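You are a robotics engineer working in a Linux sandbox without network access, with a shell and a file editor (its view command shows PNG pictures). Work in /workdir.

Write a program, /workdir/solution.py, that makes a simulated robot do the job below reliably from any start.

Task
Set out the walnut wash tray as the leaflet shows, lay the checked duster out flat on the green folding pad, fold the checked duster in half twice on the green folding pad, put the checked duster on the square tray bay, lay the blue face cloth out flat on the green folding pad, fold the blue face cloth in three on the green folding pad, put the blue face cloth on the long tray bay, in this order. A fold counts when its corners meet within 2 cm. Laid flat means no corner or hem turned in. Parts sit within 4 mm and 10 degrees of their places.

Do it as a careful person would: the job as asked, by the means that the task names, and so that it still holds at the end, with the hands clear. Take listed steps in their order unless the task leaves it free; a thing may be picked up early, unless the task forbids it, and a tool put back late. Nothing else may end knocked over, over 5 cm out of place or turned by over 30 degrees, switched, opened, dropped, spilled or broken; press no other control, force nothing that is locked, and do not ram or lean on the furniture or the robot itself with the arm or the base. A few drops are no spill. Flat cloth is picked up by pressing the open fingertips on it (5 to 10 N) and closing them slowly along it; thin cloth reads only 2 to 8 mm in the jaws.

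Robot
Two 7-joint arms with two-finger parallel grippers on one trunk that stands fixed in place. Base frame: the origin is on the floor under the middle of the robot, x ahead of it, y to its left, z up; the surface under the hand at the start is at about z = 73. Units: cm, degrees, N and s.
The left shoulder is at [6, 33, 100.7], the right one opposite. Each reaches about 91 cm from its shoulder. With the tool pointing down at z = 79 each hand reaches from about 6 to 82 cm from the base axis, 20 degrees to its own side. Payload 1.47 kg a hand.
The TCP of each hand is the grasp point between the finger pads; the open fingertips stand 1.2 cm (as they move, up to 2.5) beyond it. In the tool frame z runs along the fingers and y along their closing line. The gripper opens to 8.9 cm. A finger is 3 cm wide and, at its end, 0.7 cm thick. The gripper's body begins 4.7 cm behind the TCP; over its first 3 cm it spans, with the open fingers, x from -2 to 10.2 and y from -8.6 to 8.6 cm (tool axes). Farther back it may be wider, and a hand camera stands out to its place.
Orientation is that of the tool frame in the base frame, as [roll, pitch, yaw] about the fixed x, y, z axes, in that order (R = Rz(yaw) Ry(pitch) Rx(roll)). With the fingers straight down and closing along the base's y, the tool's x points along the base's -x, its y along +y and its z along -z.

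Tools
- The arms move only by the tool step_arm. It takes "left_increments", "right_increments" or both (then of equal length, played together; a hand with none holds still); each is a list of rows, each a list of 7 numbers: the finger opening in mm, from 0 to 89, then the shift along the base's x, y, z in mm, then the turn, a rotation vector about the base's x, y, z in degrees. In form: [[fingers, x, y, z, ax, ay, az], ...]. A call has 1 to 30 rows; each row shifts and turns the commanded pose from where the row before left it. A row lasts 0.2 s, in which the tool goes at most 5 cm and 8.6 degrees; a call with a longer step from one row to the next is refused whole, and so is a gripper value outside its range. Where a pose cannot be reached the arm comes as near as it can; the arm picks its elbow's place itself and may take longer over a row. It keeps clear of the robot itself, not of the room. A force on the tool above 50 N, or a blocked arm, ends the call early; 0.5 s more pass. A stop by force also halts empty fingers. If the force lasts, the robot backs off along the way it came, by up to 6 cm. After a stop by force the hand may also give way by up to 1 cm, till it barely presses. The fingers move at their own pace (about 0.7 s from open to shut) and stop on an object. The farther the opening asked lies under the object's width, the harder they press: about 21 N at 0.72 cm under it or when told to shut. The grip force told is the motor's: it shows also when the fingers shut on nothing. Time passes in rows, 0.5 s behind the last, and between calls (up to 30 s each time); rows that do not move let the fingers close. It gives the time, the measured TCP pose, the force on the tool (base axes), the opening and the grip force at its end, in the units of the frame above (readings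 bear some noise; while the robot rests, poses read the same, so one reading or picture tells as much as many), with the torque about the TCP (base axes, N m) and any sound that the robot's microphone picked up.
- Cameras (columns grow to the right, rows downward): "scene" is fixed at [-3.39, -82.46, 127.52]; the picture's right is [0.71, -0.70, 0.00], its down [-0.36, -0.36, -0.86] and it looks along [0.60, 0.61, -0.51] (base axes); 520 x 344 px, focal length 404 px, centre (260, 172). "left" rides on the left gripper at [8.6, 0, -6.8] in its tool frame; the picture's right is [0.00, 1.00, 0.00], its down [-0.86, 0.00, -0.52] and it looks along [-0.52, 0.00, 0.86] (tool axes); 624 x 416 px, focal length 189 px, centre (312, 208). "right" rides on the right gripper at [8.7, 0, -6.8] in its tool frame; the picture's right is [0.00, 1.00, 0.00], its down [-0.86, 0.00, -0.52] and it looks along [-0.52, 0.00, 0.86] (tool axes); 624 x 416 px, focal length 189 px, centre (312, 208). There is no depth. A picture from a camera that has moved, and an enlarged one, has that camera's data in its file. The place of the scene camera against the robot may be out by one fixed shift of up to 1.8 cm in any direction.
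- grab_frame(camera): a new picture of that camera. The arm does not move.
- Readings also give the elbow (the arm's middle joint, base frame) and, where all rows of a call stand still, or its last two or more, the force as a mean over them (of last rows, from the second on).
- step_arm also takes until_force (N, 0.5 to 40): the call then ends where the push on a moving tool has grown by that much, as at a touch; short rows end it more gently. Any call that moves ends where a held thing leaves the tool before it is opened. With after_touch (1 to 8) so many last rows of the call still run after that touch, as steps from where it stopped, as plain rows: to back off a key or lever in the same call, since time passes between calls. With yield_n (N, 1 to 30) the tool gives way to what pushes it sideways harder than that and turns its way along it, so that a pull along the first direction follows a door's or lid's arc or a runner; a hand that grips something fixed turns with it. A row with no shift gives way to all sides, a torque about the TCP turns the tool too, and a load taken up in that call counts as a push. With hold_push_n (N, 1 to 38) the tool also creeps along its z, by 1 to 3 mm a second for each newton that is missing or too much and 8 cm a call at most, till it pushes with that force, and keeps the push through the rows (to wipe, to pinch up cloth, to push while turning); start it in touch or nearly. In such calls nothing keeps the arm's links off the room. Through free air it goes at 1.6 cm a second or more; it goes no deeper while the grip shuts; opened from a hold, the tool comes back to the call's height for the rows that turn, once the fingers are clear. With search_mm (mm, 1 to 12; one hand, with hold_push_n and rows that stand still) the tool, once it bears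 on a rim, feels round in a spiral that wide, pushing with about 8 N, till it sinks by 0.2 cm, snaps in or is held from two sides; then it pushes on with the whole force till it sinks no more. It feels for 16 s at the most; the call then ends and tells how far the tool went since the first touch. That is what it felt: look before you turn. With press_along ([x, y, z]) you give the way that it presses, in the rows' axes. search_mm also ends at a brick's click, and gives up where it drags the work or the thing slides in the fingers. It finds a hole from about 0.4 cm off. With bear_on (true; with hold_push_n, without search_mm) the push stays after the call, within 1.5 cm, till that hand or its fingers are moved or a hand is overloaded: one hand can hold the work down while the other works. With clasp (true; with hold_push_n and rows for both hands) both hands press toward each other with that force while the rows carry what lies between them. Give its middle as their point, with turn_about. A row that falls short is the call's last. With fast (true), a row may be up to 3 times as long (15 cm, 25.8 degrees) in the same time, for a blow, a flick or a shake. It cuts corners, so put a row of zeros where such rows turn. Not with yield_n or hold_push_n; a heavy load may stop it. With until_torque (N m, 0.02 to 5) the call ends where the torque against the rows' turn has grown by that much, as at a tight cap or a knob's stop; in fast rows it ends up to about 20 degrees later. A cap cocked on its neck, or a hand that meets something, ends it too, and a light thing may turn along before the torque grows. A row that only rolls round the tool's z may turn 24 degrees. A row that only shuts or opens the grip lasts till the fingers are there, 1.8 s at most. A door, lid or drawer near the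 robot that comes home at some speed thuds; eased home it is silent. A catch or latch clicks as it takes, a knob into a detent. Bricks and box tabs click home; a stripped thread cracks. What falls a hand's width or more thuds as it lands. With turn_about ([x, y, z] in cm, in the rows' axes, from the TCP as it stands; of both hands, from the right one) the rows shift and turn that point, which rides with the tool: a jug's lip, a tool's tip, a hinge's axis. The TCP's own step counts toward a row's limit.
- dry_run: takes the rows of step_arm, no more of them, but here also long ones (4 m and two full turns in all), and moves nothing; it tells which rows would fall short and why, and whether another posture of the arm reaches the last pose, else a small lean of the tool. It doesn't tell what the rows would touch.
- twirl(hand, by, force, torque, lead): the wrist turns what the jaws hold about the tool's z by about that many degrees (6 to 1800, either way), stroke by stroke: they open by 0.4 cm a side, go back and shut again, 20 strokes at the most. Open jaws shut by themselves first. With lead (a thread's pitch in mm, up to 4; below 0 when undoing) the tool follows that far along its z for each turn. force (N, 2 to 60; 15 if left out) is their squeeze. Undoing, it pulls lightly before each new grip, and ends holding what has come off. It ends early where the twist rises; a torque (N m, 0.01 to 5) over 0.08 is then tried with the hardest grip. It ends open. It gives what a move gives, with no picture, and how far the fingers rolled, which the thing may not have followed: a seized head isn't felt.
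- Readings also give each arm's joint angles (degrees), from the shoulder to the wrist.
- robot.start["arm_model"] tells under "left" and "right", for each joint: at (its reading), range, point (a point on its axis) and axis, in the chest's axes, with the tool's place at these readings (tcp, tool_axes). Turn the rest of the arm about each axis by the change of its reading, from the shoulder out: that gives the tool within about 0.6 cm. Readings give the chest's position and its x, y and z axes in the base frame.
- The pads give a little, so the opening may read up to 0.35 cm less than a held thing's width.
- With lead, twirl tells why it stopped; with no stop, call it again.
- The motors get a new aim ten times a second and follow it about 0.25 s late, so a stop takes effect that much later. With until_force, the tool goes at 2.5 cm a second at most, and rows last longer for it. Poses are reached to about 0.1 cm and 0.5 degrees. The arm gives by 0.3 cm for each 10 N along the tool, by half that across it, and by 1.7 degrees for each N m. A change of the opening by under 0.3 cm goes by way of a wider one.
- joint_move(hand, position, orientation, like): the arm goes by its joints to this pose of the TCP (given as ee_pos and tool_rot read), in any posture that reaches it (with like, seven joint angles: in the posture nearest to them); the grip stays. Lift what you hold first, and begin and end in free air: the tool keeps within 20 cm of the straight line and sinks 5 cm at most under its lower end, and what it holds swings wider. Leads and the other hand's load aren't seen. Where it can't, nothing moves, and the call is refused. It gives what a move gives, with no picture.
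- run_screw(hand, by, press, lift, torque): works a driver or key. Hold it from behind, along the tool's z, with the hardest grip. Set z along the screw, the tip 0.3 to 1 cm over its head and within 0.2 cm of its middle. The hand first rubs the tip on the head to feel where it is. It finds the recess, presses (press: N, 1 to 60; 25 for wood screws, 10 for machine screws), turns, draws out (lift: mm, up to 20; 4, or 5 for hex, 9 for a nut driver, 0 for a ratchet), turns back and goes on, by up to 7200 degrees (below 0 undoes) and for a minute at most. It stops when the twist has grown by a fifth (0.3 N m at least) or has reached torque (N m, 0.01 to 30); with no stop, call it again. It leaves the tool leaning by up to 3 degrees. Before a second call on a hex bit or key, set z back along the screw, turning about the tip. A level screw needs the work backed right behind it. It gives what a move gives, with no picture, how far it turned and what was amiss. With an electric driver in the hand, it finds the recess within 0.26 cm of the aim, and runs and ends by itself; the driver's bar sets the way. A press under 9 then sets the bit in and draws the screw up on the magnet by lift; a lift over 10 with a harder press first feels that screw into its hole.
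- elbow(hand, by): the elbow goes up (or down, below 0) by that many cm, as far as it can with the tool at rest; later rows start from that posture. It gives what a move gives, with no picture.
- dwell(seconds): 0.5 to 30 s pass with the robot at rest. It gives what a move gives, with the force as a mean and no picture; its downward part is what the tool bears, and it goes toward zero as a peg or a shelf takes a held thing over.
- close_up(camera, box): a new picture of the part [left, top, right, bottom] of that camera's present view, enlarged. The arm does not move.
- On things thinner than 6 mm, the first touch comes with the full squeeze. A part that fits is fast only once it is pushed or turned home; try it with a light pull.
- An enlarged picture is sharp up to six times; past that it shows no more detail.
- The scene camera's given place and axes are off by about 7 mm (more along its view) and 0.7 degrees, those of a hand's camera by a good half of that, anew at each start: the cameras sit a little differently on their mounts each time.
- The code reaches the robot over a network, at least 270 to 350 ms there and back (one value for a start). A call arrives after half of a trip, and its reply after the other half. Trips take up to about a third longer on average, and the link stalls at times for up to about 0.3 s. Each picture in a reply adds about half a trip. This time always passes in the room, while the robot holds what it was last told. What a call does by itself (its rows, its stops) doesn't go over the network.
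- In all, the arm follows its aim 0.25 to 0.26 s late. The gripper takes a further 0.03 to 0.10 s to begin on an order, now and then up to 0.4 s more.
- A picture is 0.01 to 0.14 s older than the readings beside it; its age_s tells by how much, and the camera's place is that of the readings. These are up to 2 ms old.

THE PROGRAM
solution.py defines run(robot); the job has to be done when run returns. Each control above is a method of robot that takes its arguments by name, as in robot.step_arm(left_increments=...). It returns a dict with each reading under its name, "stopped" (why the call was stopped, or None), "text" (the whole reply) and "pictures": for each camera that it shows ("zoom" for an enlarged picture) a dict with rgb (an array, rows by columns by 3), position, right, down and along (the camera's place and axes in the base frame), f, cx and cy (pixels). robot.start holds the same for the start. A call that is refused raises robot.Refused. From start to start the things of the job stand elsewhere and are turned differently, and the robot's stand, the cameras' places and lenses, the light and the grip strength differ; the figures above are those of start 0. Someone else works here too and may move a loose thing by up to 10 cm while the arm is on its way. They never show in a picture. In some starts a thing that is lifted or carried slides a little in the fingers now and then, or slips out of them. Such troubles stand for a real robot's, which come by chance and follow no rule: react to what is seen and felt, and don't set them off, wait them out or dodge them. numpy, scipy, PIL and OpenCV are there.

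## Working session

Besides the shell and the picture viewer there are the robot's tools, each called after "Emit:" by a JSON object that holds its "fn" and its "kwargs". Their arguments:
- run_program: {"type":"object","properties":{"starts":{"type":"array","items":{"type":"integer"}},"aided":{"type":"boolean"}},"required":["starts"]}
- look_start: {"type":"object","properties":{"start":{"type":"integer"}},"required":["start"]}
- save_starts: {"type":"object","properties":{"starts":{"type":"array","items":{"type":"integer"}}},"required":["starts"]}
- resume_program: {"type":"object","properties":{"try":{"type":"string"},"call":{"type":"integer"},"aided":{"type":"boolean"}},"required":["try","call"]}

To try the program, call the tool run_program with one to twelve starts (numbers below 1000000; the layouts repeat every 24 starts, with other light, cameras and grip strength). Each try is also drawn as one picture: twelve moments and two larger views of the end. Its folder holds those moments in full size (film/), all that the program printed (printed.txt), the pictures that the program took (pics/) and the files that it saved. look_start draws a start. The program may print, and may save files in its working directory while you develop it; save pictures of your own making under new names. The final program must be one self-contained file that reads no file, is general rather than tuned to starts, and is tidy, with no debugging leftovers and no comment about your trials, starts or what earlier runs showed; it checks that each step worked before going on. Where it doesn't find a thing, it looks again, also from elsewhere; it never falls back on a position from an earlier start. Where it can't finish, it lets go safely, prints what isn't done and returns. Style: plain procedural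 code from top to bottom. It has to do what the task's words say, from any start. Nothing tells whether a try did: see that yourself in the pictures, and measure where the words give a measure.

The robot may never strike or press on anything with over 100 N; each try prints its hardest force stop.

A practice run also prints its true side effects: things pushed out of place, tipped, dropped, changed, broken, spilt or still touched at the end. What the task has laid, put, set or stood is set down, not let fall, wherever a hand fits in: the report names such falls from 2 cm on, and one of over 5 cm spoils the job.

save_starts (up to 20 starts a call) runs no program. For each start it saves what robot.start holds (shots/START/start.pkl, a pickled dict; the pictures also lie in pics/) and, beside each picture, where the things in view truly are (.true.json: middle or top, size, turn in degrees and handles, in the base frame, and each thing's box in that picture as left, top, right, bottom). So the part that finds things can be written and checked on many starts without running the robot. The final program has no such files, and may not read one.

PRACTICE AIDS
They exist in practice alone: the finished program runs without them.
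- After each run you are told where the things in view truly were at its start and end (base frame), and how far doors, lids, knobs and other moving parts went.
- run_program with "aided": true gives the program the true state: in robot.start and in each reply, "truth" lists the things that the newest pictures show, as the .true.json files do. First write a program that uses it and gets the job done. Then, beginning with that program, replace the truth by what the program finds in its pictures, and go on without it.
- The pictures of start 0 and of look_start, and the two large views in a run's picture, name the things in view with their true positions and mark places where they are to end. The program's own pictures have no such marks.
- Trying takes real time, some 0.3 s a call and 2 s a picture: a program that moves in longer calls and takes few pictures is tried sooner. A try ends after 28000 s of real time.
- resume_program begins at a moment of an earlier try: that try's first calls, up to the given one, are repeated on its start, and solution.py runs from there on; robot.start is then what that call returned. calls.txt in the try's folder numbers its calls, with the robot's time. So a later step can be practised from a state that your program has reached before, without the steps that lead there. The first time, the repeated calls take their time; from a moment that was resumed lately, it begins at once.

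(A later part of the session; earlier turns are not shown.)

```bash
cd /workdir && ls && ls src dev && wc -l src/*.py && cat src/a_base.py
```

```text
dev
pics
runs
shots
solution.py
src
src_v14
src_v15
src_v16
src_v17
src_v18
src_v19
src_v20
start0
dev:
cal.py
col.py
ed.py
lay.py
lib0.py
lib1.py
m.png
m1.png
m2.png
m_right0.png
m_right1.png
m_scene0.png
m_scene1.png
map.py
mm.py
mock.py
mont.py
off.py
pairs.py
pk.py
r12.py
seq.sh
t1.py
t2.py
t3.py
t4.py
t5.py
t6.py
tr.py
tray.py
undef.py
z.py

src:
a_base.py
b_tray.py
c_cloth.py
x_exp1.py
x_exp2.py
x_exp3.py
x_exp4.py
x_exp5.py
x_exp6.py
x_exp7.py
x_exp8.py
x_exp9.py
x_grip.py
x_noise.py
x_tray.py
   459 src/a_base.py
   556 src/b_tray.py
   698 src/c_cloth.py
   116 src/x_exp1.py
    39 src/x_exp2.py
    39 src/x_exp3.py
    48 src/x_exp4.py
    44 src/x_exp5.py
    54 src/x_exp6.py
    48 src/x_exp7.py
    56 src/x_exp8.py
    44 src/x_exp9.py
     8 src/x_grip.py
    25 src/x_noise.py
    11 src/x_tray.py
  2245 total
import itertools
import math
import re
from collections import namedtuple
import time, pickle  # DEV

import cv2
import numpy as np
from scipy.ndimage import gaussian_filter1d, map_coordinates
from scipy.optimize import least_squares
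from scipy.spatial.transform import Rotation

# Lengths are in cm, angles in degrees, jaw openings in mm.
HANDS = ('left', 'right')
SIDE = {'left': 1, 'right': -1}
OTHER = {'left': 'right', 'right': 'left'}
OUTWARD = {'left': 270, 'right': 90}        # yaw at which a hand's camera is on its outer side
FINGERS_DOWN = np.diag([-1.0, 1.0, -1.0])
CAMERA_PLACE = np.array([8.6, 0.0, -6.8])   # in the tool frame
TIP = 2.5                                   # the fingertips stand this far beyond the TCP
SHORTEST, LONGEST = 19.0, 62.5              # the arm's stretch from shoulder to wrist
TABLE_Z = 73.0
PAD_Z = 73.3
PAD_HALF = 17.0
PAD_COLOUR = np.array([72.0, 88.0, 80.0])   # every picture is balanced so that the pad has this colour
UP = np.array([0.0, 0.0, 1.0])
AHEAD, LEFT = np.eye(2)

state = {}


class Trouble(Exception):
    """A step did not work."""


def log(*a):  # DEV
    open('log.txt', 'a').write(f"{state['reading']['clock']:.0f}s #{state['npic']} " + ' '.join(str(np.round(x, 2).tolist()) if isinstance(x, (np.ndarray, float)) else str(x) for x in a) + '\n')  # DEV
def tell(tag):  # DEV
    r = state['reading']; log(f"[{tag}] rt={time.time()-state['t0']:.0f} L{r['left_ee_pos']} w{r['left_width']} R{r['right_ee_pos']} w{r['right_width']}")  # DEV
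def truth(name):  # DEV
    t = state.get('truth', {}).get(name); return np.array([*t['centre'], t['yaw'], t['tilt']]) if t and 'centre' in t else np.zeros(5)  # DEV
# ---------------------------------------------------------------- geometry

def unit(v):
    return np.asarray(v, float) / max(np.linalg.norm(v), 1e-9)


def norm(v):
    return float(np.linalg.norm(v))


def cross(a, b):
    return a[..., 0] * b[..., 1] - a[..., 1] * b[..., 0]


def left_of(v):
    return np.array([-v[1], v[0]])


def heading(v):
    return math.degrees(math.atan2(v[1], v[0]))


def direction(angle):
    return np.array([math.cos(math.radians(angle)), math.sin(math.radians(angle))])


def at(xy, z):
    return np.array([xy[0], xy[1], z], float)


def nearest_turn(angle, to, period):
    return to + (angle - to + period / 2) % period - period / 2


# ---------------------------------------------------------------- moving the arms
# An attitude is (yaw, lean x, lean y): the tool is turned by the yaw, which is counted on
# through the wrist's range, and its fingertips are then swung towards the lean's direction.

def tool_axes(attitude):
    lean = Rotation.from_rotvec([attitude[2], -attitude[1], 0], degrees=True)
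    return (lean * Rotation.from_euler('z', attitude[0], degrees=True)).as_matrix() @ FINGERS_DOWN


def keep(reply):
    if 'left_ee_pos' in reply:
        state['reading'] = reply
    state['replies'].append({k: v for k, v in reply.items() if k != 'pictures'})  # DEV
    state.setdefault('truth', {}).update({t['name']: t for t in reply.get('truth') or []})  # DEV
    state['npic'] += len(reply.get('pictures') or {})  # DEV
    return reply


def place(hand):
    return np.array(state['reading'][hand + '_ee_pos'], float)


def axes(hand):
    return Rotation.from_euler('xyz', state['reading'][hand + '_tool_rot'], degrees=True).as_matrix()


def jaws(hand):
    return state['reading'][hand + '_width']


def bearing(hand, point):
    return heading(np.asarray(point)[:2] - state['shoulder'][hand][:2])


def attitude_of(hand):
    """The measured attitude, with the yaw that the wrist's last joint tells."""
    fingers = axes(hand)[:, 2]
    lean = unit(fingers[:2]) * math.degrees(math.acos(np.clip(-fingers[2], -1, 1)))
    turned = Rotation.from_rotvec([-lean[1], lean[0], 0], degrees=True).as_matrix() @ axes(hand) @ FINGERS_DOWN
    wrist = bearing(hand, place(hand)) + 180 + SIDE[hand] * state['reading'][hand + '_joint angles'][6]
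    return np.array([nearest_turn(heading(turned[:, 0]), wrist, 360), *lean])


def begin(robot):
    state.clear()
    state.update(robot=robot, reading=robot.start)
    state.update(t0=time.time(), replies=[], npic=0); keep(robot.start)  # DEV
    model, chest = robot.start['arm_model'], np.array(robot.start['chest position'])
    state['shoulder'] = {hand: chest + model[hand]['point'][0] for hand in HANDS}
    state['attitude'] = {hand: attitude_of(hand) for hand in HANDS}
    state['grip'] = {hand: 89 for hand in HANDS}
    state['aim'] = {hand: place(hand) for hand in HANDS}
    state['mount'] = {hand: np.zeros(7) for hand in HANDS}
    state['gain'] = {hand: np.ones(3) for hand in HANDS}


def stretch(hand, point, attitude):
    """How far the wrist is from the shoulder."""
    fingers = tool_axes(attitude)[:, 2]
    wrist = np.asarray(point) - 24.7 * fingers - state['shoulder'][hand]
    along = wrist @ fingers
    return math.hypot(along, norm(wrist - along * fingers) - 7.6)


def in_reach(hand, point, attitude):
    return SHORTEST < stretch(hand, point, attitude) < LONGEST


def in_range(hand, point, yaw):
    """Whether the wrist can be turned to the yaw there."""
    return abs(yaw - bearing(hand, point) - 180) < 165


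def leaned_to_reach(hand, point, attitude):
    """The attitude, leaned away from the shoulder or towards it as far as the point needs."""
    away = np.r_[0, direction(bearing(hand, point))] * (1 if stretch(hand, point, attitude) > 40 else -1)
    for lean in range(0, 80, 2):
        if in_reach(hand, point, attitude + lean * away):
            return attitude + lean * away
    return attitude


def goal(point=None, yaw=None, lean=None, grip=None):
    """Where a hand is to go; what is left out stays as it is."""
    return point, yaw, lean, grip


def waypoints(legs, hands):
    """One pose and opening for each row. A leg maps hands to goals, and may give
    'step' (cm a row), 'rows' (the least number) and 'ease' (the jaws move along with the rows)."""
    now = {h: np.r_[aim(h), state['attitude'][h], state['grip'][h]] for h in hands}
    points = []
    for leg in legs:
        ends, count = {}, leg.get('rows', 1)
        for h in hands:
            end = now[h].copy()
            for part, value in zip((slice(0, 3), 3, slice(4, 6), 6), leg.get(h, goal())):
                if value is not None:
                    end[part] = value
            end[3:6] = leaned_to_reach(h, end[:3], end[3:6])
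            turn = norm(end[3:6] - now[h][3:6])
            count = max(count, math.ceil(norm(end[:3] - now[h][:3]) / leg.get('step', 4.5)), math.ceil(turn / 8))
            ends[h] = end
        for i in range(1, count + 1):
            points.append({h: now[h] + (ends[h] - now[h]) * i / count for h in hands})
            if not leg.get('ease'):
                for h in hands:
                    points[-1][h][6] = ends[h][6]
        now = ends
    return points


def aim(hand):
    """The commanded place, which the measured one scatters about by a millimetre."""
    off = state['aim'][hand] - place(hand)
    return place(hand) + 0.7 * off * (abs(off) < 0.25)


def increments(points, hands):
    """The rows that lead through the waypoints, and the waypoint that each row belongs to."""
    now = {h: (aim(h), axes(h)) for h in hands}
    rows, owners = {h: [] for h in hands}, []
    for i, point in enumerate(points):
        steps = {}
        for h in hands:
            after = point[h][:3], tool_axes(point[h][3:6])
            turn = Rotation.from_matrix(after[1] @ now[h][1].T).as_rotvec(degrees=True)
            steps[h], now[h] = np.r_[10 * (after[0] - now[h][0]), turn], after
        parts = max(1, *(math.ceil(max(norm(s[:3]) / 49.5, norm(s[3:]) / 8.55)) for s in steps.values()))
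        for h in hands:
            rows[h] += [[float(np.clip(point[h][6], 0, 89)), *(steps[h] / parts).tolist()]] * parts
        owners += [i] * parts
    return {h + '_increments': rows[h][:30] for h in hands}, owners[:31]


def move(*legs, **options):
    """Runs the legs. Returns True if a touch that was asked for ended them."""
    hands = [h for h in HANDS if any(h in leg for leg in legs)]
    points = waypoints(legs, hands)
    while points:
        rows, owners = increments(points, hands)
        reply = keep(state['robot'].step_arm(**rows, **options))
        early = re.search(r'row (\d+)', reply['text'])
        done = min(int(early.group(1)) if early else 30, len(owners))
        last = points[owners[done - 1]]
        for h in hands:
            state['aim'][h], state['attitude'][h], state['grip'][h] = last[h][:3], last[h][3:6], last[h][6]
        stopped = reply['stopped']
        if early and not stopped: log('early', reply['text'][early.start():][:90].split('\n')[0])  # DEV
        if stopped and ('as was asked' in stopped or 'it sank' in stopped):
            return True
        if stopped and ('held' in state or 'left the tool' not in stopped):
            for h in hands:
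                state['attitude'][h] = attitude_of(h)
            raise Trouble(stopped)
        points = points[owners[done - 1] + 1:] if early or done == len(owners) else points[owners[done]:]
    if 'hold_push_n' not in options:
        for h in hands:
            off = Rotation.from_matrix(axes(h) @ tool_axes(last[h][3:6]).T).magnitude()
            if norm(place(h) - last[h][:3]) > 2 or math.degrees(off) > 8:
                state['attitude'][h] = attitude_of(h)
                log('short', h, last[h], place(h), state['attitude'][h], state['reading'][h + '_joint angles'])  # DEV
                raise Trouble('the %s hand did not get there' % h)
    return False


def tidy_posture(hand, slack=40):
    """Brings the elbow up over the line from shoulder to hand, if the arm can."""
    side, angle = SIDE[hand], bearing(hand, place(hand))
    joints = state['reading'][hand + '_joint angles']
    if abs(joints[2]) < slack and abs(joints[4]) < 90:
        return
    like = [-side * angle, 0, 0, 120, 0, 60, side * (state['attitude'][hand][0] - angle - 180)]
    try:
        keep(state['robot'].joint_move(hand=hand, position=place(hand).tolist(), like=[float(a) for a in like],
                                       orientation=list(state['reading'][hand + '_tool_rot'])))
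    except state['robot'].Refused:
        return
    state['attitude'][hand] = attitude_of(hand)
    log('tidied', hand, joints, state['reading'][hand + '_joint angles'])  # DEV


def yaw_to_close_along(hand, point, closing, prefer):
    """The yaw, within the wrist's range, at which the jaws close along that direction."""
    middle = bearing(hand, point) + 180
    yaw = nearest_turn(heading(closing) + 90, prefer, 180)
    return yaw - 180 * np.sign(yaw - middle) if abs(yaw - middle) > 168 else yaw


def park(hand):
    """A goal that keeps the hand high up and to its own side of the pad."""
    pad = state['pad']
    return goal([min(pad[0] - 5, 40), pad[1] + 33 * SIDE[hand], 104], OUTWARD[hand], (0, 0), 89)


# ---------------------------------------------------------------- cameras

def project(pic, points):
    d = np.asarray(points, float) - pic['position']
    depth = d @ pic['along']
    return np.stack([pic['cx'] + pic['f'] * (d @ pic['right']) / depth,
                     pic['cy'] + pic['f'] * (d @ pic['down']) / depth], -1)


def rays(pic, pixels):
    pixels = np.asarray(pixels, float)
    return pic['along'] + ((pixels[..., :1] - pic['cx']) * pic['right']
                           + (pixels[..., 1:] - pic['cy']) * pic['down']) / pic['f']


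def on_plane(pic, pixels, z):
    d = rays(pic, pixels)
    return (pic['position'] + d * (z - pic['position'][2]) / d[..., 2:])[..., :2]


def triangulate(pics, pixels):
    a, b = np.zeros((3, 3)), np.zeros(3)
    for pic, pixel in zip(pics, pixels):
        d = unit(rays(pic, pixel))
        across = np.eye(3) - np.outer(d, d)
        a += across
        b += across @ pic['position']
    return np.linalg.solve(a, b)


def remounted(pic, mount):
    """The picture with its camera shifted, turned and refocused by the mount's seven errors."""
    frame = np.stack([pic['right'], pic['down'], pic['along']], 1)
    right, down, along = (frame @ Rotation.from_rotvec(mount[3:6], degrees=True).as_matrix()).T
    return dict(pic, position=pic['position'] + frame @ mount[:3], right=right, down=down, along=along,
                f=pic['f'] * (1 + mount[6] / 100))


def develop(hand, pic):
    pic = dict(pic, **{key: np.array(pic[key], float) for key in ('position', 'right', 'down', 'along')})
    pic['rgb'] = (np.asarray(pic['rgb']) * state['gain'][hand]).astype(np.float32)
    return remounted(pic, state['mount'][hand])


def picture(hand):
    return develop(hand, keep(state['robot'].grab_frame(camera=hand))['pictures'][hand])


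def close_up(hand, point, half):
    """An enlarged picture that takes in so many cm above and below the point."""
    frame = axes(hand)
    view = dict(position=place(hand) + frame @ CAMERA_PLACE, right=frame[:, 1], down=frame @ [-0.856, 0, -0.517],
                along=frame @ [-0.517, 0, 0.856], f=189.3, cx=312, cy=208)
    rows = min(half * view['f'] / ((np.asarray(point) - view['position']) @ view['along']), 207)
    size = np.array([1.5 * rows, rows])
    middle = np.clip(project(view, point), size, [624, 416] - size)
    box = [int(v) for v in np.r_[middle - size, middle + size]]
    return develop(hand, keep(state['robot'].close_up(camera=hand, box=box))['pictures']['zoom'])


def viewpoint(point, height, yaw, tip=20):
    """A goal with the camera straight over the point; tip swings the fingers towards the camera's side."""
    lean = -tip * direction(yaw)
    return goal(np.asarray(point) + height * UP - tool_axes([yaw, *lean]) @ CAMERA_PLACE, yaw, lean, 89)


def sample(pic, image, points):
    """The image's values where the points appear; not a number outside the picture."""
    pixels = project(pic, points) - 0.5
    return map_coordinates(image, [pixels[..., 1], pixels[..., 0]], order=1, cval=np.nan)


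def hues(pic, blur=0.8):
    """How much redder and how much bluer than green each pixel is (logarithms), and its green."""
    rgb = cv2.GaussianBlur(pic['rgb'], (0, 0), blur) + 2
    return np.log(rgb[..., 0] / rgb[..., 1]), np.log(rgb[..., 2] / rgb[..., 1]), rgb[..., 1]


def patches(mask, least):
    """The connected parts of the mask that have so many pixels, largest first."""
    count, labels, stats, _ = cv2.connectedComponentsWithStats(mask.astype(np.uint8))
    order = 1 + np.argsort(-stats[1:, cv2.CC_STAT_AREA])
    return [labels == i for i in order if stats[i, cv2.CC_STAT_AREA] >= least]


def border(mask):
    lines = cv2.findContours(mask.astype(np.uint8), cv2.RETR_EXTERNAL, cv2.CHAIN_APPROX_NONE)[0]
    return max(lines, key=len)[:, 0] + 0.5


def all_pixels(pic):
    rows, columns = pic['rgb'].shape[:2]
    return np.stack(np.meshgrid(np.arange(columns), np.arange(rows)), -1) + 0.5


# ---------------------------------------------------------------- the pad, and the cameras' mounts

def rough_pad(pic):
    """Middle and turn of the dark green square in the picture, or None."""
    red, blue, green = hues(pic, 1.5)
    bright = (green > np.percentile(green, 70)) & (pic['rgb'].max(2) < 250)
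    if not bright.any():
        return None
    red, blue, green = red - np.median(red[bright]), blue - np.median(blue[bright]), green / np.median(green[bright])
    for patch in patches((abs(red + 0.27) < 0.13) & (abs(blue - 0.05) < 0.1) & (green > 0.2) & (green < 0.7), 1500):
        middle, size, turn = cv2.minAreaRect(on_plane(pic, border(patch), PAD_Z).astype(np.float32))
        if max(abs(size[0] - 2 * PAD_HALF), abs(size[1] - 2 * PAD_HALF)) < 4:
            return np.array([*middle, nearest_turn(turn, 0, 90)])
    return None


def pad_edges(pad):
    """Points along the pad's four edges, and their outward normals."""
    normals = np.repeat([direction(pad[2] + 90 * k) for k in range(4)], 40, 0)
    along = np.tile(np.linspace(-16, 16, 40), 4)[:, None]
    return pad[:2] + PAD_HALF * normals + along * normals[:, ::-1] * [-1, 1], normals


def pad_edge_pixels(pic, pad, reach):
    """Where the pad gives way to the table near each edge point, and at which points this is seen."""
    points, normals = pad_edges(pad)
    lines = points[:, None] + normals[:, None] * np.arange(-reach, reach, 0.04)[:, None]
    lines = np.dstack([lines, np.full(lines.shape[:2], PAD_Z)])
    red, green = sample(pic, pic['rgb'][..., 0], lines), sample(pic, pic['rgb'][..., 1], lines)
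    inside, outside = red[:, :3].mean(1), red[:, -3:].mean(1)
    seen = np.nonzero((green[:, :3].mean(1) > 1.1 * inside) & (inside > 25) & (outside > 1.8 * inside)
                      & (green[:, -3:].mean(1) > 0.8 * outside))[0]
    half, red, pixels = (inside + outside)[seen] / 2, red[seen], project(pic, lines[seen])
    row, i = np.arange(len(seen)), np.argmax(red > half[:, None], 1).clip(1)
    part = ((half - red[row, i - 1]) / np.maximum(red[row, i] - red[row, i - 1], 1e-3)).clip(0, 1)
    return pixels[row, i - 1] + (pixels[row, i] - pixels[row, i - 1]) * part[:, None], seen


def fit_mount(pics, pad):
    """The mount errors and the pad's place that best explain the pad's edges in the pictures."""
    fit = np.r_[np.zeros(7), pad, PAD_Z]
    for reach in (1.8, 0.9, 0.7):
        found = [pad_edge_pixels(remounted(pic, fit[:7]), fit[7:10], reach) for pic in pics]

        def misfit(x):
            points, normals = pad_edges(x[7:10])
            gaps = [((on_plane(remounted(pic, x[:7]), pixels, x[10]) - points[seen]) * normals[seen]).sum(1)
                    for pic, (pixels, seen) in zip(pics, found)]
            return np.r_[np.concatenate(gaps) / 0.03, x[:6] / 0.5, x[6] / 2, (x[10] - PAD_Z) / 0.1]

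        result = least_squares(misfit, fit, loss='soft_l1')
        fit = result.x
    log('mount', fit, [len(s) for _, s in found], float(np.median(abs(result.fun)) * 0.03))  # DEV
    if min(len(seen) for _, seen in found) < 40 or np.median(abs(result.fun)) > 3:
        raise Trouble('the edges of the pad are not clear')
    return fit[:7], fit[7:10]


def find_pad(hand):
    """Looks down on the table from several places until the pad shows."""
    for x, y in ((42, 0), (42, 15), (42, -15), (32, 0), (52, 0)):
        move({hand: viewpoint([x, y, PAD_Z], 38, OUTWARD[hand], 15)})
        pad = rough_pad(picture(hand))
        if pad is not None:
            return pad
    raise Trouble('the green pad was not found')


def calibrate(hand):
    """Balances the hand camera's colours on the pad, and finds its mount errors from three views of it."""
    pad, side, pics = state['pad'], SIDE[hand], []
    for shift, height, yaw, tip in (((0, 3 * side), 36, OUTWARD[hand], 15), ((8, 0), 25, 180, -5),
                                    ((0, -3 * side), 32, 360 - OUTWARD[hand], 30)):
        move({hand: viewpoint(at(pad[:2] + shift, PAD_Z), height, yaw, tip)})
        pics.append(picture(hand))
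    grid = np.array([at(pad[:2] + [x, y], PAD_Z) for x in range(-10, 11, 2) for y in range(-10, 11, 2)])
    gain = PAD_COLOUR / [np.nanmedian(sample(pics[0], pics[0]['rgb'][..., k], grid)) for k in range(3)]
    pics = [dict(pic, rgb=(pic['rgb'] * gain).astype(np.float32)) for pic in pics]
    state['mount'][hand], state['pad'] = fit_mount(pics, pad)
    state['gain'][hand] = gain


def get_ready():
    """Finds the pad and calibrates both hand cameras on it."""
    move({h: goal([38, 38 * SIDE[h], 104], lean=(0, 0), grip=89) for h in HANDS})
    move({h: goal(yaw=OUTWARD[h]) for h in HANDS})
    for hand in HANDS:
        tidy_posture(hand)
    state['pad'] = find_pad('left')
    for hand in HANDS:
        calibrate(hand)
        move({hand: park(hand)})
```

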